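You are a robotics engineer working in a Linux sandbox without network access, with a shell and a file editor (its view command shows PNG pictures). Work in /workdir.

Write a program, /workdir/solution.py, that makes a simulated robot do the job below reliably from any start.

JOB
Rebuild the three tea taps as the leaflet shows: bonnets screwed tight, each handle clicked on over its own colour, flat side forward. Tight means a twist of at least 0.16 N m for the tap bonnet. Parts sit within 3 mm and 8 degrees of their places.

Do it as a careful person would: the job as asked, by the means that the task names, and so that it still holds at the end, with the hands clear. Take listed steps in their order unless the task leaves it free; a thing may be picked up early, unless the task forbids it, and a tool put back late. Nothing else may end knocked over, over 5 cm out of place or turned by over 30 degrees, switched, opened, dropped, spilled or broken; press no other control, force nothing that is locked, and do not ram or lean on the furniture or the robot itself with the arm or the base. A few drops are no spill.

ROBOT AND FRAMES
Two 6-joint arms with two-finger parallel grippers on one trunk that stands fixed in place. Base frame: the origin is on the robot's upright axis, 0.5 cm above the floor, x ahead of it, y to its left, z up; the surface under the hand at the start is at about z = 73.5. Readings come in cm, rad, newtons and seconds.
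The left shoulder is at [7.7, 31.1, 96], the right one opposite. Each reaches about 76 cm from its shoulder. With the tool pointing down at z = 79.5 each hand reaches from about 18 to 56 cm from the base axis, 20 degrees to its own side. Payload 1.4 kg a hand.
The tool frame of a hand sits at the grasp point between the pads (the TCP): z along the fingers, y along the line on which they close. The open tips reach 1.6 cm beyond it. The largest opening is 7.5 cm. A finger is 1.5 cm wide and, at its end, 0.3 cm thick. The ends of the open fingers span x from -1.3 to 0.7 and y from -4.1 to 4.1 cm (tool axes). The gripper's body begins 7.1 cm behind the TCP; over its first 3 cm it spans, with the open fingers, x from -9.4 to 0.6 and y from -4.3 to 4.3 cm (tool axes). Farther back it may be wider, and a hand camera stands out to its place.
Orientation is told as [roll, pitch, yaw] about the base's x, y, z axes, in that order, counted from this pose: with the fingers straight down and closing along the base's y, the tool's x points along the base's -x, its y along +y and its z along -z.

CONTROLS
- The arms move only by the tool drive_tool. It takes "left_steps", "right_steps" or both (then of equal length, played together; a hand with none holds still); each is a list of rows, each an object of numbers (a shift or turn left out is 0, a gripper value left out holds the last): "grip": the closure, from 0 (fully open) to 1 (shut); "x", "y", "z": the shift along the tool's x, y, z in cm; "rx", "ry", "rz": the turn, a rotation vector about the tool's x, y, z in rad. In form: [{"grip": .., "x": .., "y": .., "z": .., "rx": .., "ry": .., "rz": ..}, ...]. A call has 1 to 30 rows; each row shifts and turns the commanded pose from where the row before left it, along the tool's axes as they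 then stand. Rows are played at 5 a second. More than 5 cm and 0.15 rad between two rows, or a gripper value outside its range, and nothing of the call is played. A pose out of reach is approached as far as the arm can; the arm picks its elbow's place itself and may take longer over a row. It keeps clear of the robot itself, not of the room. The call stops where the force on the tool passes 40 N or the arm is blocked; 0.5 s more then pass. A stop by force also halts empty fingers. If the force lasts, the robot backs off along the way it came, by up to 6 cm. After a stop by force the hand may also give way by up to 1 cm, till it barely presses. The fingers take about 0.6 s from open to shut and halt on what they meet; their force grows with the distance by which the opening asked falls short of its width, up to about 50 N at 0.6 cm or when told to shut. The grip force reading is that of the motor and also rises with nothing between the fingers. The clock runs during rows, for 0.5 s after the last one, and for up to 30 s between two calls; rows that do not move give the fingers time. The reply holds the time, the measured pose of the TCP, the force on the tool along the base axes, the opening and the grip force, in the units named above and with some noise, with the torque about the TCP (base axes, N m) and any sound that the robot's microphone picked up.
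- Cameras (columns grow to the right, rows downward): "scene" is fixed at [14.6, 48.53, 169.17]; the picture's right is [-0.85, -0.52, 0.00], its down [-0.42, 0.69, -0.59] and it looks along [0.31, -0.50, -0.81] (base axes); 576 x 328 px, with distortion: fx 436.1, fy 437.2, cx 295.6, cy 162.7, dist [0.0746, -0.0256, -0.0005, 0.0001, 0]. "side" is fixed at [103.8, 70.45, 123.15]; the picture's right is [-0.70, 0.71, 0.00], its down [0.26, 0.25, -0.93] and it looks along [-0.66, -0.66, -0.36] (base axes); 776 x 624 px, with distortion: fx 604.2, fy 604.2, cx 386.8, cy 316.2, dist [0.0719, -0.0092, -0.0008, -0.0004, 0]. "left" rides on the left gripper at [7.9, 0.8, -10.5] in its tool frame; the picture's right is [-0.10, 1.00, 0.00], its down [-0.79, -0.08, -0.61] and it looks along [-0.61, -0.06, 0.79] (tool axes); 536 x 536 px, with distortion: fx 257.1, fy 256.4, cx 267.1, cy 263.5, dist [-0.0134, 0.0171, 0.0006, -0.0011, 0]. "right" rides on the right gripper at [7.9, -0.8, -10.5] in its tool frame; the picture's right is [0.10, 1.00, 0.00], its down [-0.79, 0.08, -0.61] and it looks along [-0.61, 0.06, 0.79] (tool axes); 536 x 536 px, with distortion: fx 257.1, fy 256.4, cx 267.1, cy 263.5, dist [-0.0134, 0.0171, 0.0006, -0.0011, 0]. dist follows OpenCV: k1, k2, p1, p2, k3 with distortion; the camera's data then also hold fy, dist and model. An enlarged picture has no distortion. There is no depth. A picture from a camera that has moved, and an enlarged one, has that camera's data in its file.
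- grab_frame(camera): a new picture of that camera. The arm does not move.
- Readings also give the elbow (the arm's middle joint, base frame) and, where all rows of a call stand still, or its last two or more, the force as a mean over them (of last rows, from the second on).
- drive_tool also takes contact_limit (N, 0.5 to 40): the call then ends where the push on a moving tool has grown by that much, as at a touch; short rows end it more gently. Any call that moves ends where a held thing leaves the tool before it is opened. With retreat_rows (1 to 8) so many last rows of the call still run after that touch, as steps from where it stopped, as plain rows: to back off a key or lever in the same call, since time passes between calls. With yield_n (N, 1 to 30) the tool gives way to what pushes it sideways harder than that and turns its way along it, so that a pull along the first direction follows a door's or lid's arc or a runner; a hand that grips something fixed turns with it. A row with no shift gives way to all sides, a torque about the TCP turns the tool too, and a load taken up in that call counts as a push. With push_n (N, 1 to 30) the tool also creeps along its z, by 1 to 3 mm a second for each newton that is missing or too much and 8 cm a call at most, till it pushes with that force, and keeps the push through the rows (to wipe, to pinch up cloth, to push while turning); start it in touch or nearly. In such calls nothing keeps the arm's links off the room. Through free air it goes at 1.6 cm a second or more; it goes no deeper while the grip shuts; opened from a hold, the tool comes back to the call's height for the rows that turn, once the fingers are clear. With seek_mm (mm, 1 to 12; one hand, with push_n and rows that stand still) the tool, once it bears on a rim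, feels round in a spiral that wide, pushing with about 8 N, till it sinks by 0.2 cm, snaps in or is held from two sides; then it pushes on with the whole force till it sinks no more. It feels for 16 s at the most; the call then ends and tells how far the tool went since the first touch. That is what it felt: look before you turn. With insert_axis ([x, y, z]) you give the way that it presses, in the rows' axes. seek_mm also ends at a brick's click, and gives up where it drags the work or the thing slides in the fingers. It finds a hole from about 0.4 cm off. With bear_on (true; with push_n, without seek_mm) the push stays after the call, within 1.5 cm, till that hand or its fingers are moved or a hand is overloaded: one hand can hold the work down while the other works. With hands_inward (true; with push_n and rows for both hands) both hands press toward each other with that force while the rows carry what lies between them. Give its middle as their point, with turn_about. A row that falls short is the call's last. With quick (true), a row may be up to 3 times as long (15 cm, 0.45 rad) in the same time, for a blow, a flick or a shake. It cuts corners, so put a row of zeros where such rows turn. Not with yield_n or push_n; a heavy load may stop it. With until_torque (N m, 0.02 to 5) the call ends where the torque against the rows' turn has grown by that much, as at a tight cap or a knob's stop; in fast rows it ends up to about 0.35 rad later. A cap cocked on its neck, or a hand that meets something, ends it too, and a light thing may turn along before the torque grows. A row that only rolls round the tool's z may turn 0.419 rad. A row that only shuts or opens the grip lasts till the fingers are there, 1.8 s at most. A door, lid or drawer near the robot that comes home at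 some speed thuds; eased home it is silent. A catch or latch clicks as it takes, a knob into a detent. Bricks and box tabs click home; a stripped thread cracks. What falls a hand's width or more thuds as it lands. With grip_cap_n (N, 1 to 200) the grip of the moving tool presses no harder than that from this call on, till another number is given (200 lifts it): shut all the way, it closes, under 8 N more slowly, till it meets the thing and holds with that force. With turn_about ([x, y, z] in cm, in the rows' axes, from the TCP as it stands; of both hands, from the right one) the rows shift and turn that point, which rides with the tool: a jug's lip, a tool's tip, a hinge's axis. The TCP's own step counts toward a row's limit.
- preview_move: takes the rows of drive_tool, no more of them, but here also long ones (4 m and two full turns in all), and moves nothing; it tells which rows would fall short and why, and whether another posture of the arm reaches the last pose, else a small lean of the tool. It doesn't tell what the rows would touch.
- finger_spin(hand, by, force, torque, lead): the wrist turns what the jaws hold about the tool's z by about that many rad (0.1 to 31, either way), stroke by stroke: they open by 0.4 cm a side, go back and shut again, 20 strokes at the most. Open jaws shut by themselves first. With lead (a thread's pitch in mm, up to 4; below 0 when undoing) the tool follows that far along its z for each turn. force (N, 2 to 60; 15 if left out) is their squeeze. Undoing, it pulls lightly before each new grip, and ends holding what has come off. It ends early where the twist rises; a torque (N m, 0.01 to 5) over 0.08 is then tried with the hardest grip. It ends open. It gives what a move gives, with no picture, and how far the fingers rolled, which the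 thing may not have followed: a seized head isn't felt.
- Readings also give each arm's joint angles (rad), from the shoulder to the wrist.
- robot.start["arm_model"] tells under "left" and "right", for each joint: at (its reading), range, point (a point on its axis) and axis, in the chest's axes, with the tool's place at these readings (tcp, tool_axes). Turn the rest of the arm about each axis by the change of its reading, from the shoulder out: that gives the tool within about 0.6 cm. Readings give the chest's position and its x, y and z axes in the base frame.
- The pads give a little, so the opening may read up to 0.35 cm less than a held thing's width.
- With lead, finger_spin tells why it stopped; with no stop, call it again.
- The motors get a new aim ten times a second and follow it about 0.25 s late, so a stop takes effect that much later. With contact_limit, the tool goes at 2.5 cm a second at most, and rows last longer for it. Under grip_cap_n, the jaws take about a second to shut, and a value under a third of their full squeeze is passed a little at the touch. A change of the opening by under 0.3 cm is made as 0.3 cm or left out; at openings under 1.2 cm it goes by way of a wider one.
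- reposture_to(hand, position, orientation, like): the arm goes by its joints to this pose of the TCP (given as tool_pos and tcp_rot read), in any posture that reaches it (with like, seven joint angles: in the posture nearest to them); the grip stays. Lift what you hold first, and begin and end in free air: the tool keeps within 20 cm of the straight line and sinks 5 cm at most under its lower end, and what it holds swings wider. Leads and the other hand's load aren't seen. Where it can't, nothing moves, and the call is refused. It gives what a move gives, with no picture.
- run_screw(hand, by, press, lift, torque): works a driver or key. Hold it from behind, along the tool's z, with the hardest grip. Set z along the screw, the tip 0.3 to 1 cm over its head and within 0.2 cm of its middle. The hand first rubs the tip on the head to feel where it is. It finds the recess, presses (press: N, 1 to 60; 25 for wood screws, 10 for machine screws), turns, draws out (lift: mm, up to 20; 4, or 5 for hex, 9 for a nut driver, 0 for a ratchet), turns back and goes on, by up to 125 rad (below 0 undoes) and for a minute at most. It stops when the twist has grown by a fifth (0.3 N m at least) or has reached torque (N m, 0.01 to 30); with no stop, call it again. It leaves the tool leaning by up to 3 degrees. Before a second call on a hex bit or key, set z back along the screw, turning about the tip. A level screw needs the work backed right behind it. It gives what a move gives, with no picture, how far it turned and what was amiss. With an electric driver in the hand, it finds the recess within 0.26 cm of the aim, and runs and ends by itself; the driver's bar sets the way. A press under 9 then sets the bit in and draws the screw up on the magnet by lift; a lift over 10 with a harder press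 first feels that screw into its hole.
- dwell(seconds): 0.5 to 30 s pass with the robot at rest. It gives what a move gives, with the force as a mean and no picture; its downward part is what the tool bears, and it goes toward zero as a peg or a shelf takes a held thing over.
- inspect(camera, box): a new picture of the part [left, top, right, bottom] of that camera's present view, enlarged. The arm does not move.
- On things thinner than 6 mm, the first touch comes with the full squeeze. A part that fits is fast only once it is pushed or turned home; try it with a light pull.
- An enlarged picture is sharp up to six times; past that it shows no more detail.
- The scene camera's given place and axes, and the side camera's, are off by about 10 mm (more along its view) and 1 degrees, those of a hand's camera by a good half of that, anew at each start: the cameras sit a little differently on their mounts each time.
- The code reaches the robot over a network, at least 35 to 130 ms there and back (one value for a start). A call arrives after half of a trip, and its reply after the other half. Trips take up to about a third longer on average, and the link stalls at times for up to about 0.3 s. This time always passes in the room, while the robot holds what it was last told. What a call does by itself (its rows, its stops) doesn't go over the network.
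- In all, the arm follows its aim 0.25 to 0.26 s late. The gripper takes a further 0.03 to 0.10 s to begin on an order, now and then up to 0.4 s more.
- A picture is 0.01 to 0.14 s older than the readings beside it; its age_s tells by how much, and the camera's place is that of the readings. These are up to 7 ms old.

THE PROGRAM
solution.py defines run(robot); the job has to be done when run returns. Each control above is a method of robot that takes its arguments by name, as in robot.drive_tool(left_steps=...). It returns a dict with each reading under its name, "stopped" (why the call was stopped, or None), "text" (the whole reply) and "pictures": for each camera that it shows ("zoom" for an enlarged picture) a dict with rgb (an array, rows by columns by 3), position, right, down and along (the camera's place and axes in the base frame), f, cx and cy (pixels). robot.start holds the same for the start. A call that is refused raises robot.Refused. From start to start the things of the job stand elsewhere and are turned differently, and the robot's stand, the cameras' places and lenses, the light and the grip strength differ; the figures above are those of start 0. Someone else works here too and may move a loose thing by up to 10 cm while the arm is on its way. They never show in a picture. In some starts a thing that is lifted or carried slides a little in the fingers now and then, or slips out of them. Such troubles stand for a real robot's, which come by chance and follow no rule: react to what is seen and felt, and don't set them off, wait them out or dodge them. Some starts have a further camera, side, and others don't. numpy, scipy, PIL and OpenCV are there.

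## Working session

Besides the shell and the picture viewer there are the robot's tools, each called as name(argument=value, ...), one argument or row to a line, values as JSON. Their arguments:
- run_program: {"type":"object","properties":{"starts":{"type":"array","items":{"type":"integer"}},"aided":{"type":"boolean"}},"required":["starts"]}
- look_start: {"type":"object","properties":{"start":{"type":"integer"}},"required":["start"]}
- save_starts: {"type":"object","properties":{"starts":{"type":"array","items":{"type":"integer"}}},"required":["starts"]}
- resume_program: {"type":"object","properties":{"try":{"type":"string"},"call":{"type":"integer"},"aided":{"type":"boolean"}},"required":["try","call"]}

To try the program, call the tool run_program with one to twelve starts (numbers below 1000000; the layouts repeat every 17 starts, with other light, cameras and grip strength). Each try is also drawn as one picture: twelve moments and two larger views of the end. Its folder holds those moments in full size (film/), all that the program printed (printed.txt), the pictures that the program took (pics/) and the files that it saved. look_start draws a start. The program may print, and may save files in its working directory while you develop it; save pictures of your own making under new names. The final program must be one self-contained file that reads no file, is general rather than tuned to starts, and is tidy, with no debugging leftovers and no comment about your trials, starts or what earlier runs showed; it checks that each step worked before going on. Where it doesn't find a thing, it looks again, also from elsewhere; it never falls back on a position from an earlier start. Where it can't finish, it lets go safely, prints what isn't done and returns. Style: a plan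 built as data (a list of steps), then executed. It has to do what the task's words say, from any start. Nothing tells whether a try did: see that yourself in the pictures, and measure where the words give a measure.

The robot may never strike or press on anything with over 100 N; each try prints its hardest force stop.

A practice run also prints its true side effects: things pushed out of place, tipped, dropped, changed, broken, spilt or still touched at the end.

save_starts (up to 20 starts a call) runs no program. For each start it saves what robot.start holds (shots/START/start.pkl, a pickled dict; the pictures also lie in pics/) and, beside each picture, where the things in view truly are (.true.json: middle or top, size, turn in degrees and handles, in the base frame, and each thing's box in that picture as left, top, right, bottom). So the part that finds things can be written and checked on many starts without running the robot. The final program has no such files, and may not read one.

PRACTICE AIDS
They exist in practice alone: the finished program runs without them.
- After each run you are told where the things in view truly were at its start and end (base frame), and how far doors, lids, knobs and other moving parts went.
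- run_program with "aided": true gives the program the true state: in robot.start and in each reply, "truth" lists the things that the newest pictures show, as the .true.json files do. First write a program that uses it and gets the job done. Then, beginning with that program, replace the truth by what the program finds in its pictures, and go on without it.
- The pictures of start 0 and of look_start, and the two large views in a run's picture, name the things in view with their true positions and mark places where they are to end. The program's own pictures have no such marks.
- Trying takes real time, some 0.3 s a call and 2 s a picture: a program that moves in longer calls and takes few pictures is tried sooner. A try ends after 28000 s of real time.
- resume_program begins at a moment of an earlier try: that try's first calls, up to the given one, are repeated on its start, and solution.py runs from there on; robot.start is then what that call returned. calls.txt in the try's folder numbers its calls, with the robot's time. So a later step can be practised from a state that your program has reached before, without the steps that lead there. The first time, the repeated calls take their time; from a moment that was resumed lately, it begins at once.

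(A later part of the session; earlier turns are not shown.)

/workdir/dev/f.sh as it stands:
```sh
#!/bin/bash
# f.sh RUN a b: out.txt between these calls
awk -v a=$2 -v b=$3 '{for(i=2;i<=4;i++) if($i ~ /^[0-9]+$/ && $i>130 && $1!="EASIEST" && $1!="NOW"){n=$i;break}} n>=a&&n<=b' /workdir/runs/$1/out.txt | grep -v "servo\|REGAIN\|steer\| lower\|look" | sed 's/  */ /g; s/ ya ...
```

run_program(
  starts=[414,415,416,417,418,419,420,421,422,423,424,425],
  aided=true,
)

```text
start 414: the program ran to its end; ended at 1672 s after 1600 calls; force stops 0; side effects: none; picture: runs/055_start414/film.png
truly, at the start (base frame, cm): rubber seat plug middle [38.6, 32.7, 77.1], turned -70.0 degrees; white stem middle [44.3, 34.7, 77.8], turned -70.0 degrees; steel spring middle [49.9, 36.7, 77.1], turned -70.0 degrees; rubber seat plug middle [40.4, 27.5, 77.1], turned -70.0 degrees; white stem middle [46.1, 29.5, 77.8], turned -70.0 degrees; steel spring middle [51.7, 31.5, 77.1], turned -70.0 degrees; rubber seat plug middle [42.3, 22.3, 77.1], turned -70.0 degrees; white stem middle [47.9, 24.3, 77.8], turned -70.0 degrees; steel spring middle [53.6, 26.3, 77.1], turned -70.0 degrees; tap bonnet middle [44.8, -21.1, 77.2], turned -93.0 degrees; red tap handle middle [54.0, -27.0, 78.9], turned -93.0 degrees; tap bonnet middle [44.5, -26.6, 77.2], turned -93.0 degrees; yellow tap handle middle [53.8, -32.5, 78.9], turned -93.0 degrees; tap bonnet middle [44.3, -32.1, 77.2], turned -93.0 degrees; green tap handle middle [54.3, -21.5, 78.9], turned -93.0 degrees; blue drain board middle [46.1, 29.5, 75.5], turned -70.0 degrees
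truly, at the end (base frame, cm): rubber seat plug middle [48.1, 9.4, 82.9], turned -106.0 degrees; white stem middle [48.1, 9.4, 85.6], turned -135.0 degrees; steel spring middle [48.1, 9.4, 85.2], turned -141.0 degrees; rubber seat plug middle [48.6, -0.1, 82.9], turned -111.0 degrees; white stem middle [48.6, -0.1, 85.6], turned -107.0 degrees; steel spring middle [48.5, -0.1, 85.2], turned -137.0 degrees; rubber seat plug middle [49.1, -9.5, 82.9], turned -93.0 degrees; white stem middle [49.1, -9.6, 85.6], turned -104.0 degrees; steel spring middle [49.1, -9.6, 85.2], turned -127.0 degrees; tap bonnet middle [48.1, 9.4, 85.2], turned -85.0 degrees; red tap handle middle [48.1, 9.4, 90.0], turned -87.0 degrees; tap bonnet middle [48.6, -0.1, 85.2], turned -87.0 degrees; yellow tap handle middle [48.6, -0.1, 90.0], turned -87.0 degrees; tap bonnet middle [49.1, -9.6, 85.2], turned -57.0 degrees; green tap handle middle [49.1, -9.6, 90.0], turned -87.0 degrees; blue drain board middle [46.1, 29.5, 75.5], turned -70.0 degrees

start 415: the program ran to its end; ended at 1831 s after 1646 calls; force stops 0; side effects: none; picture: runs/055_start415/film.png
truly, at the start (base frame, cm): rubber seat plug middle [34.0, 33.2, 76.8], turned -86.0 degrees; white stem middle [39.9, 33.7, 77.4], turned -86.0 degrees; steel spring middle [45.9, 34.1, 76.8], turned -86.0 degrees; rubber seat plug middle [34.4, 27.7, 76.8], turned -86.0 degrees; white stem middle [40.3, 28.2, 77.4], turned -86.0 degrees; steel spring middle [46.3, 28.6, 76.8], turned -86.0 degrees; rubber seat plug middle [34.8, 22.2, 76.8], turned -86.0 degrees; white stem middle [40.7, 22.7, 77.4], turned -86.0 degrees; steel spring middle [46.7, 23.1, 76.8], turned -86.0 degrees; tap bonnet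 middle [51.5, -17.7, 76.9], turned -82.0 degrees; red tap handle middle [61.7, -21.8, 78.6], turned -82.0 degrees; tap bonnet middle [52.3, -23.1, 76.9], turned -82.0 degrees; yellow tap handle middle [62.5, -27.2, 78.6], turned -82.0 degrees; tap bonnet middle [53.1, -28.6, 76.9], turned -82.0 degrees; green tap handle middle [60.9, -16.3, 78.6], turned -82.0 degrees; blue drain board middle [40.3, 28.2, 75.2], turned -86.0 degrees
truly, at the end (base frame, cm): rubber seat plug middle [52.5, 1.6, 82.6], turned 173.0 degrees; white stem middle [51.8, 11.0, 85.2], turned -137.0 degrees; steel spring middle [52.5, 1.5, 84.9], turned -165.0 degrees; rubber seat plug middle [51.7, 11.1, 82.6], turned -105.0 degrees; white stem middle [52.6, 1.6, 85.2], turned -126.0 degrees; steel spring middle [51.7, 11.1, 84.9], turned -56.0 degrees; rubber seat plug middle [53.4, -7.9, 82.6], turned -119.0 degrees; white stem middle [53.4, -7.9, 85.2], turned -62.0 degrees; steel spring middle [53.4, -7.8, 84.9], turned -103.0 degrees; tap bonnet middle [53.3, -7.9, 84.9], turned -76.0 degrees; red tap handle middle [51.7, 11.1, 89.7], turned -85.0 degrees; tap bonnet middle [52.5, 1.6, 84.9], turned -62.0 degrees; yellow tap handle middle [52.5, 1.6, 89.7], turned -85.0 degrees; tap bonnet middle [51.7, 11.1, 84.9], turned -45.0 degrees; green tap handle middle [53.3, -7.9, 89.7], turned -86.0 degrees; blue drain board middle [40.3, 28.2, 75.2], turned -86.0 degrees

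start 416: the program ran to its end; ended at 1696 s after 1589 calls; force stops 0; side effects: none; picture: runs/055_start416/film.png
truly, at the start (base frame, cm): rubber seat plug middle [41.1, 36.0, 77.1], turned -106.0 degrees; white stem middle [46.8, 34.4, 77.7], turned -106.0 degrees; steel spring middle [52.6, 32.7, 77.1], turned -106.0 degrees; rubber seat plug middle [39.5, 30.8, 77.1], turned -106.0 degrees; white stem middle [45.3, 29.1, 77.7], turned -106.0 degrees; steel spring middle [51.0, 27.4, 77.1], turned -106.0 degrees; rubber seat plug middle [38.0, 25.5, 77.1], turned -106.0 degrees; white stem middle [43.7, 23.8, 77.7], turned -106.0 degrees; steel spring middle [49.5, 22.1, 77.1], turned -106.0 degrees; tap bonnet middle [55.1, -19.9, 77.2], turned -79.0 degrees; red tap handle middle [65.5, -23.5, 78.9], turned -79.0 degrees; tap bonnet middle [56.2, -25.3, 77.2], turned -79.0 degrees; yellow tap handle middle [66.6, -28.8, 78.9], turned -79.0 degrees; tap bonnet middle [57.3, -30.7, 77.2], turned -79.0 degrees; green tap handle middle [64.4, -18.1, 78.9], turned -79.0 degrees; kitchen roll middle [55.2, 49.3, 86.4], turned -86.0 degrees
truly, at the end (base frame, cm): rubber seat plug middle [48.8, -1.2, 82.9], turned -175.0 degrees; white stem middle [49.5, -10.7, 85.5], turned 176.0 degrees; steel spring middle [48.3, 8.3, 85.2], turned -114.0 degrees; rubber seat plug middle [48.2, 8.3, 82.9], turned -133.0 degrees; white stem middle [48.8, -1.2, 85.5], turned -159.0 degrees; steel spring middle [49.5, -10.8, 85.2], turned -157.0 degrees; rubber seat plug middle [49.5, -10.7, 82.9], turned -134.0 degrees; white stem middle [48.3, 8.3, 85.5], turned -137.0 degrees; steel spring middle [49.0, -1.2, 85.2], turned -143.0 degrees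; tap bonnet middle [49.5, -10.7, 85.2], turned -52.0 degrees; red tap handle middle [48.3, 8.2, 90.0], turned -86.0 degrees; tap bonnet middle [48.3, 8.2, 85.2], turned -30.0 degrees; yellow tap handle middle [48.9, -1.2, 90.0], turned -87.0 degrees; tap bonnet middle [48.9, -1.2, 85.2], turned 23.0 degrees; green tap handle middle [49.5, -10.7, 90.0], turned -87.0 degrees; blue drain board middle [45.3, 29.1, 75.5], turned -106.0 degrees

start 417: the program ran to its end; ended at 1744 s after 1581 calls; force stops 0; side effects: none; picture: runs/055_start417/film.png
truly, at the start (base frame, cm): rubber seat plug middle [39.2, 31.5, 76.1], turned -89.0 degrees; white stem middle [45.2, 31.6, 76.7], turned -89.0 degrees; steel spring middle [51.2, 31.8, 76.1], turned -89.0 degrees; rubber seat plug middle [39.3, 26.0, 76.1], turned -89.0 degrees; white stem middle [45.3, 26.1, 76.7], turned -89.0 degrees; steel spring middle [51.3, 26.3, 76.1], turned -89.0 degrees; rubber seat plug middle [39.4, 20.5, 76.1], turned -89.0 degrees; white stem middle [45.4, 20.6, 76.7], turned -89.0 degrees; steel spring middle [51.4, 20.8, 76.1], turned -89.0 degrees; tap bonnet middle [53.0, -23.0, 76.2], turned -96.0 degrees; red tap handle middle [61.8, -29.5, 77.9], turned -96.0 degrees; tap bonnet middle [52.4, -28.5, 76.2], turned -96.0 degrees; yellow tap handle middle [61.3, -34.9, 77.9], turned -96.0 degrees; tap bonnet middle [51.8, -33.9, 76.2], turned -96.0 degrees; green tap handle middle [62.4, -24.0, 77.9], turned -96.0 degrees; kitchen roll middle [57.8, 49.1, 85.4], turned -88.0 degrees
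truly, at the end (base frame, cm): rubber seat plug middle [49.9, 8.2, 81.9], turned -118.0 degrees; white stem middle [49.9, 8.2, 84.6], turned -118.0 degrees; steel spring middle [49.9, 8.1, 84.2], turned -117.0 degrees; rubber seat plug middle [50.3, -1.3, 81.9], turned -88.0 degrees; white stem middle [50.3, -1.3, 84.5], turned -118.0 degrees; steel spring middle [50.3, -1.3, 84.2], turned -128.0 degrees; rubber seat plug middle [50.7, -10.8, 81.9], turned -118.0 degrees; white stem middle [50.6, -10.8, 84.5], turned -86.0 degrees; steel spring middle [50.6, -10.7, 84.2], turned -118.0 degrees; tap bonnet middle [50.6, -10.8, 84.2], turned -87.0 degrees; red tap handle middle [49.9, 8.2, 89.0], turned -88.0 degrees; tap bonnet middle [49.9, 8.2, 84.2], turned -43.0 degrees; yellow tap handle middle [50.3, -1.3, 89.0], turned -87.0 degrees; tap bonnet middle [50.3, -1.3, 84.2], turned -49.0 degrees; green tap handle middle [50.6, -10.8, 89.0], turned -88.0 degrees; blue drain board middle [45.3, 26.1, 74.5], turned -89.0 degrees

start 418: the program ran to its end; ended at 2636 s after 2168 calls; force stops 0; side effects: tap spring0 is still touched; picture: runs/055_start418/film.png
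truly, at the start (base frame, cm): rubber seat plug middle [52.2, 29.7, 76.0], turned -102.0 degrees; white stem middle [58.0, 28.5, 76.6], turned -102.0 degrees; steel spring middle [63.9, 27.3, 76.0], turned -102.0 degrees; rubber seat plug middle [51.1, 24.3, 76.0], turned -102.0 degrees; white stem middle [56.9, 23.1, 76.6], turned -102.0 degrees; steel spring middle [62.8, 21.9, 76.0], turned -102.0 degrees; rubber seat plug middle [50.0, 18.9, 76.0], turned -102.0 degrees; white stem middle [55.8, 17.7, 76.6], turned -102.0 degrees; steel spring middle [61.7, 16.6, 76.0], turned -102.0 degrees; tap bonnet middle [42.5, -26.3, 76.1], turned -115.0 degrees; red tap handle middle [48.7, -35.4, 77.8], turned -115.0 degrees; tap bonnet middle [40.1, -31.3, 76.1], turned -115.0 degrees; yellow tap handle middle [46.4, -40.3, 77.8], turned -115.0 degrees; tap bonnet middle [37.8, -36.3, 76.1], turned -115.0 degrees; green tap handle middle [51.1, -30.4, 77.8], turned -115.0 degrees; blue peg board middle [44.6, -33.5, 74.7], turned -115.0 degrees
truly, at the end (base frame, cm): rubber seat plug middle [50.5, -13.1, 81.8], turned -155.0 degrees; white stem middle [50.5, -13.1, 84.4], turned -154.0 degrees; steel spring middle [8.6, -5.4, 15.0], turned 127.0 degrees; rubber seat plug middle [50.9, -3.6, 81.9], turned -146.0 degrees; white stem middle [32.1, -16.0, 74.5], turned 106.0 degrees; steel spring middle [50.5, -13.1, 84.1], turned 82.0 degrees; rubber seat plug middle [51.3, 5.9, 81.8], turned -117.0 degrees; white stem middle [51.4, 5.9, 84.4], turned -118.0 degrees; steel spring middle [51.4, 5.8, 84.1], turned -164.0 degrees; tap bonnet middle [51.3, 5.9, 84.1], turned -112.0 degrees; red tap handle middle [51.3, 5.9, 88.9], turned -92.0 degrees; tap bonnet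 middle [50.5, -13.1, 84.1], turned -111.0 degrees; yellow tap handle middle [46.4, -40.3, 77.8], turned -115.0 degrees; tap bonnet middle [37.8, -36.3, 76.1], turned -115.0 degrees; green tap handle middle [50.5, -13.1, 88.9], turned -93.0 degrees; blue peg board middle [44.6, -33.5, 74.7], turned -115.0 degrees
Giving up on a step: the fingers missed the stem
Not done: fit yellow spring
Not done: fit yellow bonnet
Not done: tighten yellow bonnet
Not done: fit yellow handle
Not done: click yellow handle

start 419: the program ran to its end; ended at 1511 s after 1513 calls; force stops 0; side effects: none; picture: runs/055_start419/film.png
truly, at the start (base frame, cm): rubber seat plug middle [54.9, 26.5, 76.2], turned -97.0 degrees; white stem middle [60.9, 25.8, 76.8], turned -97.0 degrees; steel spring middle [66.9, 25.1, 76.2], turned -97.0 degrees; rubber seat plug middle [54.3, 21.0, 76.2], turned -97.0 degrees; white stem middle [60.3, 20.3, 76.8], turned -97.0 degrees; steel spring middle [66.2, 19.6, 76.2], turned -97.0 degrees; rubber seat plug middle [53.7, 15.6, 76.2], turned -97.0 degrees; white stem middle [59.6, 14.9, 76.8], turned -97.0 degrees; steel spring middle [65.6, 14.2, 76.2], turned -97.0 degrees; tap bonnet middle [41.5, -29.1, 76.3], turned -113.0 degrees; red tap handle middle [48.1, -37.9, 78.0], turned -113.0 degrees; tap bonnet middle [39.4, -34.2, 76.3], turned -113.0 degrees; yellow tap handle middle [46.0, -42.9, 78.0], turned -113.0 degrees; tap bonnet middle [37.2, -39.2, 76.3], turned -113.0 degrees; green tap handle middle [50.3, -32.8, 78.0], turned -113.0 degrees; blue peg board middle [44.0, -36.1, 74.9], turned -113.0 degrees
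truly, at the end (base frame, cm): rubber seat plug middle [49.6, -15.7, 82.0], turned -146.0 degrees; white stem middle [49.6, -15.7, 84.6], turned -143.0 degrees; steel spring middle [49.7, -15.7, 84.3], turned -147.0 degrees; rubber seat plug middle [50.3, -6.2, 82.0], turned -124.0 degrees; white stem middle [50.3, -6.3, 84.6], turned -123.0 degrees; steel spring middle [50.3, -6.3, 84.3], turned -135.0 degrees; rubber seat plug middle [51.0, 3.3, 82.0], turned -114.0 degrees; white stem middle [51.0, 3.2, 84.6], turned -119.0 degrees; steel spring middle [51.0, 3.3, 84.3], turned -124.0 degrees; tap bonnet middle [51.0, 3.3, 84.3], turned -103.0 degrees; red tap handle middle [51.0, 3.3, 89.1], turned -94.0 degrees; tap bonnet middle [50.3, -6.2, 84.3], turned -94.0 degrees; yellow tap handle middle [50.3, -6.2, 89.1], turned -94.0 degrees; tap bonnet middle [49.6, -15.7, 84.3], turned -95.0 degrees; green tap handle middle [49.6, -15.7, 89.1], turned -95.0 degrees; blue peg board middle [43.9, -36.1, 74.9], turned -113.0 degrees

start 420: the program ran to its end; ended at 1991 s after 1689 calls; force stops 0; side effects: none; picture: runs/055_start420/film.png
truly, at the start (base frame, cm): rubber seat plug middle [53.2, 30.0, 77.1], turned -73.0 degrees; white stem middle [58.9, 31.8, 77.7], turned -73.0 degrees; steel spring middle [64.7, 33.6, 77.1], turned -73.0 degrees; rubber seat plug middle [54.9, 24.8, 77.1], turned -73.0 degrees; white stem middle [60.6, 26.6, 77.7], turned -73.0 degrees; steel spring middle [66.3, 28.4, 77.1], turned -73.0 degrees; rubber seat plug middle [56.5, 19.5, 77.1], turned -73.0 degrees; white stem middle [62.2, 21.3, 77.7], turned -73.0 degrees; steel spring middle [68.0, 23.1, 77.1], turned -73.0 degrees; tap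 bonnet middle [37.6, -25.7, 77.2], turned -89.0 degrees; red tap handle middle [47.2, -31.1, 78.9], turned -89.0 degrees; tap bonnet middle [37.7, -31.2, 77.2], turned -89.0 degrees; yellow tap handle middle [47.2, -36.6, 78.9], turned -89.0 degrees; tap bonnet middle [37.7, -36.7, 77.2], turned -89.0 degrees; green tap handle middle [47.1, -25.6, 78.9], turned -89.0 degrees; blue peg board middle [42.7, -31.1, 75.8], turned -89.0 degrees
truly, at the end (base frame, cm): rubber seat plug middle [50.5, -2.7, 82.9], turned -114.0 degrees; white stem middle [50.5, -2.7, 85.5], turned -127.0 degrees; steel spring middle [50.4, -2.7, 85.2], turned -119.0 degrees; rubber seat plug middle [50.7, -12.3, 82.9], turned -112.0 degrees; white stem middle [50.7, -12.3, 85.5], turned -124.0 degrees; steel spring middle [50.6, -12.3, 85.2], turned -121.0 degrees; rubber seat plug middle [50.3, 6.8, 82.9], turned -91.0 degrees; white stem middle [50.3, 6.8, 85.5], turned -100.0 degrees; steel spring middle [50.2, 6.8, 85.2], turned 115.0 degrees; tap bonnet middle [50.3, 6.8, 85.2], turned -52.0 degrees; red tap handle middle [50.3, 6.8, 89.9], turned -88.0 degrees; tap bonnet middle [50.5, -2.7, 85.2], turned -85.0 degrees; yellow tap handle middle [50.5, -2.7, 89.9], turned -89.0 degrees; tap bonnet middle [50.7, -12.2, 85.2], turned -70.0 degrees; green tap handle middle [50.7, -12.2, 89.9], turned -89.0 degrees; blue peg board middle [42.6, -31.1, 75.8], turned -89.0 degrees

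start 421: the program ran to its end; ended at 1645 s after 1621 calls; force stops 0; side effects: none; picture: runs/055_start421/film.png
truly, at the start (base frame, cm): rubber seat plug middle [47.9, 24.7, 75.6], turned -61.0 degrees; white stem middle [53.2, 27.6, 76.3], turned -61.0 degrees; steel spring middle [58.4, 30.6, 75.6], turned -61.0 degrees; rubber seat plug middle [50.6, 19.9, 75.6], turned -61.0 degrees; white stem middle [55.8, 22.8, 76.3], turned -61.0 degrees; steel spring middle [61.1, 25.8, 75.6], turned -61.0 degrees; rubber seat plug middle [53.3, 15.1, 75.6], turned -61.0 degrees; white stem middle [58.5, 18.0, 76.3], turned -61.0 degrees; steel spring middle [63.8, 21.0, 75.6], turned -61.0 degrees; tap bonnet middle [52.0, -22.4, 75.7], turned -89.0 degrees; red tap handle middle [61.7, -27.7, 77.4], turned -89.0 degrees; tap bonnet middle [52.2, -27.9, 75.7], turned -89.0 degrees; yellow tap handle middle [61.8, -33.2, 77.4], turned -89.0 degrees; tap bonnet middle [52.3, -33.4, 75.7], turned -89.0 degrees; green tap handle middle [61.5, -22.2, 77.4], turned -89.0 degrees; kitchen roll middle [62.3, 45.3, 84.9], turned -91.0 degrees
truly, at the end (base frame, cm): rubber seat plug middle [52.1, 5.0, 81.4], turned -82.0 degrees; white stem middle [52.0, -4.5, 84.1], turned -100.0 degrees; steel spring middle [51.8, -14.0, 83.7], turned -112.0 degrees; rubber seat plug middle [51.9, -4.5, 81.4], turned -81.0 degrees; white stem middle [51.8, -14.0, 84.1], turned -102.0 degrees; steel spring middle [51.9, -4.5, 83.7], turned -120.0 degrees; rubber seat plug middle [51.8, -14.0, 81.4], turned -91.0 degrees; white stem middle [52.1, 5.0, 84.1], turned -80.0 degrees; steel spring middle [52.1, 5.0, 83.7], turned -112.0 degrees; tap bonnet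 middle [51.8, -14.0, 83.8], turned -71.0 degrees; red tap handle middle [52.1, 5.0, 88.5], turned -91.0 degrees; tap bonnet middle [52.1, 5.0, 83.8], turned -37.0 degrees; yellow tap handle middle [51.9, -4.5, 88.5], turned -91.0 degrees; tap bonnet middle [51.9, -4.5, 83.7], turned -50.0 degrees; green tap handle middle [51.8, -14.0, 88.5], turned -91.0 degrees; kitchen roll middle [62.3, 45.3, 84.9], turned -91.0 degrees

start 422: the program ran to its end; ended at 1729 s after 1659 calls; force stops 0; side effects: none; picture: runs/055_start422/film.png
truly, at the start (base frame, cm): rubber seat plug middle [40.7, 32.9, 75.3], turned -47.0 degrees; white stem middle [45.1, 36.9, 75.9], turned -47.0 degrees; steel spring middle [49.5, 41.0, 75.3], turned -47.0 degrees; rubber seat plug middle [44.4, 28.8, 75.3], turned -47.0 degrees; white stem middle [48.8, 32.9, 75.9], turned -47.0 degrees; steel spring middle [53.2, 37.0, 75.3], turned -47.0 degrees; rubber seat plug middle [48.2, 24.8, 75.3], turned -47.0 degrees; white stem middle [52.6, 28.8, 75.9], turned -47.0 degrees; steel spring middle [57.0, 32.9, 75.3], turned -47.0 degrees; tap bonnet middle [50.2, -17.6, 75.4], turned -100.0 degrees; red tap handle middle [58.7, -24.7, 77.1], turned -100.0 degrees; tap bonnet middle [49.3, -23.1, 75.4], turned -100.0 degrees; yellow tap handle middle [57.8, -30.1, 77.1], turned -100.0 degrees; tap bonnet middle [48.4, -28.5, 75.4], turned -100.0 degrees; green tap handle middle [59.6, -19.2, 77.1], turned -100.0 degrees; kitchen roll middle [55.6, 54.0, 84.6], turned -84.0 degrees
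truly, at the end (base frame, cm): rubber seat plug middle [50.4, 12.8, 81.1], turned -75.0 degrees; white stem middle [50.5, 12.7, 83.7], turned -84.0 degrees; steel spring middle [50.4, 12.7, 83.4], turned -89.0 degrees; rubber seat plug middle [51.5, 3.3, 81.1], turned -68.0 degrees; white stem middle [51.4, 3.3, 83.7], turned -102.0 degrees; steel spring middle [52.5, -6.2, 83.4], turned -113.0 degrees; rubber seat plug middle [52.5, -6.2, 81.1], turned -69.0 degrees; white stem middle [52.5, -6.2, 83.7], turned -80.0 degrees; steel spring middle [51.5, 3.2, 83.4], turned -115.0 degrees; tap bonnet middle [50.5, 12.7, 83.4], turned -83.0 degrees; red tap handle middle [50.5, 12.7, 88.1], turned -84.0 degrees; tap bonnet middle [51.5, 3.3, 83.4], turned -72.0 degrees; yellow tap handle middle [51.5, 3.3, 88.1], turned -84.0 degrees; tap bonnet middle [52.5, -6.2, 83.4], turned -109.0 degrees; green tap handle middle [52.5, -6.2, 88.1], turned -84.0 degrees; blue drain board middle [48.8, 32.9, 73.7], turned -47.0 degrees

start 423: the program ran to its end; ended at 1706 s after 1619 calls; force stops 0; side effects: none; picture: runs/055_start423/film.png
truly, at the start (base frame, cm): rubber seat plug middle [50.6, 37.0, 76.3], turned -117.0 degrees; white stem middle [55.9, 34.2, 76.9], turned -117.0 degrees; steel spring middle [61.3, 31.5, 76.3], turned -117.0 degrees; rubber seat plug middle [48.1, 32.1, 76.3], turned -117.0 degrees; white stem middle [53.4, 29.3, 76.9], turned -117.0 degrees; steel spring middle [58.7, 26.6, 76.3], turned -117.0 degrees; rubber seat plug middle [45.6, 27.2, 76.3], turned -117.0 degrees; white stem middle [50.9, 24.5, 76.9], turned -117.0 degrees; steel spring middle [56.2, 21.7, 76.3], turned -117.0 degrees; tap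 bonnet middle [55.4, -23.4, 76.4], turned -93.0 degrees; red tap handle middle [64.7, -29.3, 78.1], turned -93.0 degrees; tap bonnet middle [55.2, -28.9, 76.4], turned -93.0 degrees; yellow tap handle middle [64.4, -34.8, 78.1], turned -93.0 degrees; tap bonnet middle [55.0, -34.4, 76.4], turned -93.0 degrees; green tap handle middle [64.9, -23.8, 78.1], turned -93.0 degrees; kitchen roll middle [56.7, 49.9, 85.6], turned -86.0 degrees
truly, at the end (base frame, cm): rubber seat plug middle [50.8, -10.1, 82.1], turned 163.0 degrees; white stem middle [49.7, 8.9, 84.7], turned -119.0 degrees; steel spring middle [49.6, 8.9, 84.4], turned -115.0 degrees; rubber seat plug middle [50.3, -0.6, 82.1], turned -155.0 degrees; white stem middle [50.9, -10.1, 84.7], turned -162.0 degrees; steel spring middle [50.8, -10.1, 84.4], turned -154.0 degrees; rubber seat plug middle [49.7, 8.9, 82.1], turned -132.0 degrees; white stem middle [50.2, -0.6, 84.7], turned -146.0 degrees; steel spring middle [50.3, -0.6, 84.4], turned -119.0 degrees; tap bonnet middle [50.3, -0.6, 84.4], turned -66.0 degrees; red tap handle middle [49.7, 8.9, 89.2], turned -86.0 degrees; tap bonnet middle [49.7, 8.9, 84.4], turned -43.0 degrees; yellow tap handle middle [50.3, -0.6, 89.2], turned -87.0 degrees; tap bonnet middle [50.8, -10.1, 84.4], turned -51.0 degrees; green tap handle middle [50.8, -10.1, 89.2], turned -87.0 degrees; kitchen roll middle [56.7, 49.9, 85.6], turned -86.0 degrees

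start 424: the program ran to its end; ended at 1612 s after 1529 calls; force stops 0; side effects: none; picture: runs/055_start424/film.png
truly, at the start (base frame, cm): rubber seat plug middle [49.3, 36.0, 76.4], turned -99.0 degrees; white stem middle [55.2, 35.1, 77.0], turned -99.0 degrees; steel spring middle [61.1, 34.2, 76.4], turned -99.0 degrees; rubber seat plug middle [48.4, 30.6, 76.4], turned -99.0 degrees; white stem middle [54.4, 29.7, 77.0], turned -99.0 degrees; steel spring middle [60.3, 28.8, 76.4], turned -99.0 degrees; rubber seat plug middle [47.6, 25.1, 76.4], turned -99.0 degrees; white stem middle [53.5, 24.2, 77.0], turned -99.0 degrees; steel spring middle [59.5, 23.3, 76.4], turned -99.0 degrees; tap bonnet middle [46.0, -23.0, 76.5], turned -83.0 degrees; red tap handle middle [56.1, -27.3, 78.2], turned -83.0 degrees; tap bonnet middle [46.7, -28.5, 76.5], turned -83.0 degrees; yellow tap handle middle [56.8, -32.8, 78.2], turned -83.0 degrees; tap bonnet middle [47.4, -34.0, 76.5], turned -83.0 degrees; green tap handle middle [55.4, -21.9, 78.2], turned -83.0 degrees; kitchen roll middle [58.3, 50.9, 85.7], turned -87.0 degrees
truly, at the end (base frame, cm): rubber seat plug middle [52.1, -9.0, 82.2], turned -165.0 degrees; white stem middle [52.1, -9.1, 84.8], turned -155.0 degrees; steel spring middle [51.1, 10.0, 84.5], turned -107.0 degrees; rubber seat plug middle [51.6, 0.5, 82.2], turned -137.0 degrees; white stem middle [51.7, 0.5, 84.8], turned -147.0 degrees; steel spring middle [52.2, -9.1, 84.5], turned -146.0 degrees; rubber seat plug middle [51.1, 9.9, 82.2], turned -117.0 degrees; white stem middle [51.1, 10.0, 84.8], turned -120.0 degrees; steel spring middle [51.6, 0.4, 84.5], turned -156.0 degrees; tap bonnet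 middle [52.1, -9.0, 84.5], turned -67.0 degrees; red tap handle middle [51.1, 9.9, 89.2], turned -87.0 degrees; tap bonnet middle [51.6, 0.5, 84.5], turned -77.0 degrees; yellow tap handle middle [51.6, 0.5, 89.2], turned -87.0 degrees; tap bonnet middle [51.1, 9.9, 84.5], turned -66.0 degrees; green tap handle middle [52.1, -9.0, 89.2], turned -87.0 degrees; blue peg board middle [51.6, -27.9, 75.1], turned -83.0 degrees

start 425: the program ran to its end; ended at 1613 s after 1527 calls; force stops 0; side effects: none; picture: runs/055_start425/film.png
truly, at the start (base frame, cm): rubber seat plug middle [45.0, 25.1, 75.8], turned -89.0 degrees; white stem middle [51.0, 25.2, 76.5], turned -89.0 degrees; steel spring middle [57.0, 25.2, 75.8], turned -89.0 degrees; rubber seat plug middle [45.1, 19.6, 75.8], turned -89.0 degrees; white stem middle [51.1, 19.7, 76.5], turned -89.0 degrees; steel spring middle [57.1, 19.7, 75.8], turned -89.0 degrees; rubber seat plug middle [45.1, 14.1, 75.8], turned -89.0 degrees; white stem middle [51.1, 14.2, 76.5], turned -89.0 degrees; steel spring middle [57.1, 14.2, 75.8], turned -89.0 degrees; tap bonnet middle [50.8, -27.1, 75.9], turned -61.0 degrees; red tap handle middle [61.7, -27.3, 77.6], turned -61.0 degrees; tap bonnet middle [53.4, -31.9, 75.9], turned -61.0 degrees; yellow tap handle middle [64.4, -32.1, 77.6], turned -61.0 degrees; tap bonnet middle [56.0, -36.7, 75.9], turned -61.0 degrees; green tap handle middle [59.1, -22.5, 77.6], turned -61.0 degrees; kitchen roll middle [60.6, 46.2, 85.1], turned -91.0 degrees
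truly, at the end (base frame, cm): rubber seat plug middle [50.4, 5.8, 81.6], turned -110.0 degrees; white stem middle [50.2, -13.1, 84.3], turned -131.0 degrees; steel spring middle [50.2, -13.1, 83.9], turned -130.0 degrees; rubber seat plug middle [50.3, -3.7, 81.6], turned -111.0 degrees; white stem middle [50.3, -3.7, 84.3], turned -111.0 degrees; steel spring middle [50.2, -3.6, 83.9], turned -121.0 degrees; rubber seat plug middle [50.1, -13.1, 81.6], turned -122.0 degrees; white stem middle [50.4, 5.9, 84.3], turned -99.0 degrees; steel spring middle [50.3, 5.9, 83.9], turned -109.0 degrees; tap bonnet middle [50.4, 5.8, 83.9], turned -27.0 degrees; red tap handle middle [50.4, 5.8, 88.7], turned -91.0 degrees; tap bonnet middle [50.3, -3.7, 84.0], turned -30.0 degrees; yellow tap handle middle [50.3, -3.7, 88.7], turned -91.0 degrees; tap bonnet middle [50.1, -13.2, 83.9], turned -72.0 degrees; green tap handle middle [50.1, -13.2, 88.7], turned -91.0 degrees; kitchen roll middle [60.6, 46.2, 85.1], turned -91.0 degrees
```

```bash
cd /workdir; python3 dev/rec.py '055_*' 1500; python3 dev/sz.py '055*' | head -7
```

```text
== 414
== 415
566 fit spring y: <571 spring not where> ?spr [2@589 .49 2°] l6/33/0.4
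654 fit spring r: <659 spring needs another grip> l7/18/0.3
== 416
849 fit bonnet y: <870 bonnet slipped out fingers> ?bon [1@884 .62 0°] r11/28/0.4
1097 fit bonnet g: <1102 bonnet not where> ?bon [1@1116 .54 1°] r9/28/0.1
== 417
== 418
486 fit spring y: <491 spring not where> ?spr [4@521 .53 1°] l6/33/0.5 thud610 thud611 <614 a part did not stay> ?ste [2@634 .57 92°] r4/113/4.4 LAY1.3/99/0 <668 stem did not stay where laid> ?ste [1@682 .58 92°] r4/73/4.0 r4/98/3.7 LAY1.2/99/0 r4/73/1.0 <750 fingers missed stem> r4/73/1.2 <796 fingers missed stem> r4/73/1.4 <848 fingers missed stem> r4/73/1.0 <894 fingers missed stem> r4/73/1.2 <902 arm stopped on its way> r4/73/1.2 <930 fingers missed stem> r4/73/1.1 <961 fingers missed stem>
976 fit spring r: ?spr [2@989 .42 6°] <998 spring needs another grip> l8/38/0.3
1307 fit bonnet g: <1326 a part did not stay> ?ste [4@1355 .65 99°] l3/63/4.0 l3/63/4.0 <1378 stem has moved fingers> LAYinf/99/-6 <1400 stem did not stay where laid> ?ste [1@1414 .58 93°] l3/73/1.0 ?spr [2@1477 .15 4°] [11@1513 .09 90°] [65@1745 .14 85° FALSE] l6/43/0.9 <1751 spring needs another grip> l6/43/0.9
== 419
== 420
490 fit spring r: <508 fingers missed spring> l8/43/0.5 <520 spring not where> ?spr [42@740 .53 90°] l8/73/1.8 <747 spring needs another grip> l8/73/1.4
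== 421
== 422
607 fit spring r: <612 spring not where> ?spr [1@626 .22 88°] [2@630 .43 3°] l6/18/0.1
884 fit bonnet y: <946 bonnet has moved fingers> LAY1.2/0/0 r10/33/0.3
== 423
507 fit spring y: <512 spring not where> ?spr [4@544 .47 7°] l8/28/0.3
905 fit bonnet y: <922 bonnet slipped out fingers> ?bon [1@936 .66 1°] r9/28/0.2
== 424
469 fit spring y: <474 spring not where> ?spr [1@488 .54 4°] l8/28/0.3
== 425
37 releases 1 flings
err mean [0.01, 0.01, 0.08] sd [0.11, 0.1, 0.1] (array([-0.1,  0. ,  0.1,  0.2,  0.3]), array([ 3, 13, 12,  8,  1]))
landings [11  9  5  7  3  1  0  0  1]
rest 37 down>.12 1 up>.12 1 support [0.43, 0.48, 0.5, 0.52, 0.57]
hover 74 down>.12 1 up>.12 1 support [0.43, 0.45, 0.48, 0.52, 0.57]
low 43 down>.12 0 up>.12 2 support [0.33, 0.35, 0.4, 0.43, 0.53]
land 65 down>.12 0 up>.12 0 support [0.37, 0.38, 0.4, 0.42, 0.51]
```

```bash
cd /workdir && for a in "415 566 572" "415 654 660" "418 486 492" "422 607 613" "423 507 513" "424 469 475" "420 490 521"; do bash dev/f.sh 055_start$a | cut -c1-170 | grep -v STEP; done; echo; bash dev/f.sh 055_start418 522 615 | cut -c1-170
```

```text
 EASIEST left 7 28 -10 0.39
 571 spring drain board 0.02 290 moved [-0.15 -0.05 -0.01] [ 0. -0. 0.06] alt 0 TRUE [45.9, 34.1, 76.8] tilt 0 d [ 0.6 -5.6 -0.6]
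TROUBLE 571 the spring is not where it was
 SEARCH spring [-3.65 27.64 0.8 ]
 EASIEST left 7 18 10 0.33
 659 spring drain board 0.47 288 moved [-0.15 0.01 0.26] [ 2.8 1.28 64.05] alt 8 TRUE [37.3, 30.5, 76.8] tilt 0 d [ 0.2 -0. -0.5]
TROUBLE 659 the spring needs another grip
 EASIEST left 7 18 -60 0.33
 EASIEST left 8 33 0 0.45
 491 spring drain board 0.02 290 moved [-0.03 0.06 -0. ] [-0.01 0.01 0.08] alt 0 TRUE [64.8, 24.6, 76.0] tilt 0 d [-3. -8. -0.1]
TROUBLE 491 the spring is not where it was
 SEARCH spring [10.1 20.75 0.64]
 EASIEST left 6 33 0 0.34
 612 spring drain board 0.02 301 moved [0.19 0.19 0.03] [-0.06 0.05 0.2 ] alt 0 TRUE [45.4, 34.1, 75.3] tilt 0 d [ 4.5 7.2 -0.1]
TROUBLE 612 the spring is not where it was
 SEARCH spring [ 3.04 38.16 0.97]
 EASIEST left 8 28 20 0.36
 512 spring drain board 0.03 310 moved [-0.04 -0.01 -0. ] [-0.01 0.04 -0.12] alt 0 TRUE [55.6, 30.1, 76.3] tilt 0 d [ 0.7 -8.3 -0.3]
TROUBLE 512 the spring is not where it was
 SEARCH spring [ 7.49 21.93 0.82]
 EASIEST left 8 28 0 0.35
 474 spring drain board 0.03 279 moved [ 0.06 -0.04 0. ] [-0.02 0.01 -0.05] alt 0 TRUE [56.4, 28.8, 76.4] tilt 0 d [ 3.2 -5.6 -0.5]
TROUBLE 474 the spring is not where it was
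 SEARCH spring [ 9.61 22.13 0.74]
 EASIEST left 8 43 -20 0.46
 497 spring drain board 0.38 301 moved [-0.01 0.05 0.05] [ 0.21 -0.33 0.22] alt 0 TRUE [67.9, 23.1, 77.1] tilt 0 d [ 1.8 -0.1 -0.7]
 !! 507 549.20 stopped in row 1 (left hand): the held thing left the tool; the commanded pose is now the measured one None
 closed 507 0.00 [0.04 0.04 0.17]
TROUBLE 508 the fingers missed the spring
 EASIEST left 8 43 -20 0.51
 520 spring drain board 0.06 312 moved [0.05 0.04 0.01] [ 0.01 0.05 -0.03] alt 0 TRUE [50.5, -2.7, 85.2] tilt 0 d [19.2 25.8 -8.8]
TROUBLE 520 the spring is not where it was
 SEARCH spring [19.47 25.38 0.63]

 522 spring drain board 0.51 114 moved [-0.28 0.05 0.13] [ -2.9 1.1 -118.76] alt 11 TRUE [64.8, 24.6, 76.0] tilt 0 d [ 0.1 0. -0.1]
 EASIEST left 6 33 -10 0.53
 528 spring drain board 0.55 300 moved [0.07 0.03 0.01] [ 0.28 0.03 -0.01] alt 0 TRUE [63.8, 27.3, 76.0] tilt 0 d [ 0.3 0. -0. ]
 closed 533 1.45 [ 0.12 -0.03 0.27]
 538 stem stand 0.81 168 moved [ 0.02 -0.01 0.11] [0.09 0.05 0. ] alt 0 TRUE [50.9, -3.7, 84.4] tilt 0 d [0.1 0. 0.2]
 NOW [-0.02 0.04 9.08] 0 -39
 539 spring left 0.56 295 moved [-0.04 0.03 0.12] [-0.17 -0.2 0.08] alt 0 TRUE [50.7, -3.6, 90.5] tilt 0 d [ 0.1 -0.1 0.2]
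 545 spring left 0.51 294 moved [-0.01 0. 0. ] [0.1 0.01 0.06] alt 0 TRUE [50.9, -3.7, 88.6] tilt 0 d [ 0.1 -0.1 0.1]
 LOWERED 0 0 10.41
 560 spring left 0.40 267 moved [ 0.01 -0.01 0.01] [-0.2 -0.42 0.04] alt 0 TRUE [50.9, -3.5, 85.2] tilt 0 d [ 0.1 -0.2 0.1]
 ease -0.08 [ 0.05 0.08 -0.1 ] 0.13 0.20
 569 spring left 0.38 270 moved [-0.01 0. -0. ] [0.16 0.47 0.01] alt 0 TRUE [50.8, -3.5, 85.3] tilt 1 d [ 0.1 -0.2 0.2]
 ease -0.08 [-0.14 0.07 -0.19] 0.08 0.50
 584 spring left 0.38 263 moved [-0.01 0.02 0.01] [-0.11 -0.44 0.08] alt 0 TRUE [50.9, -3.6, 85.5] tilt 0 d [ 0.1 -0.2 0.2]
 ease 0.02 [ 0.15 -0.07 -0.03] 0.20 3.50
 595 spring left 0.42 229 moved [-0. -0. -0.] [0.12 0.31 0.03] alt 0 TRUE [50.9, -3.7, 85.5] tilt 0 d [ 0.1 -0.2 0.3]
 ease -0.08 [ 0.02 -0.05 -0.07] 0.43 0.70
 SWAY 608 [-0. 0.01 -0. ] 0.33 TRUE [51.0, -3.7, 84.4] tilt 0 d [-0. -0.1 0.2]
 !! 610 658.30 None thud
 !! 611 660.20 None thud
 613 spring stand 0.08 146 moved [0.06 0.06 0.42] [-1. 1.64 3.33] alt 0 TRUE [50.4, -13.0, 84.1] tilt 0 d [0.8 9.1 0.8]
 614 stem stand 0.24 162 moved [-1.2 1.65 0.34] [-44.44 -31.47 35.9 ] alt 57 TRUE [51.4, 5.8, 84.4] tilt 0 d [-1.6 -7.9 0.6]
TROUBLE 614 a part did not stay in the yellow tap
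STEP 11 call 615 fit spring yellow attempt 2
 SEARCH stem [-0.02 0.04 9.08]
```

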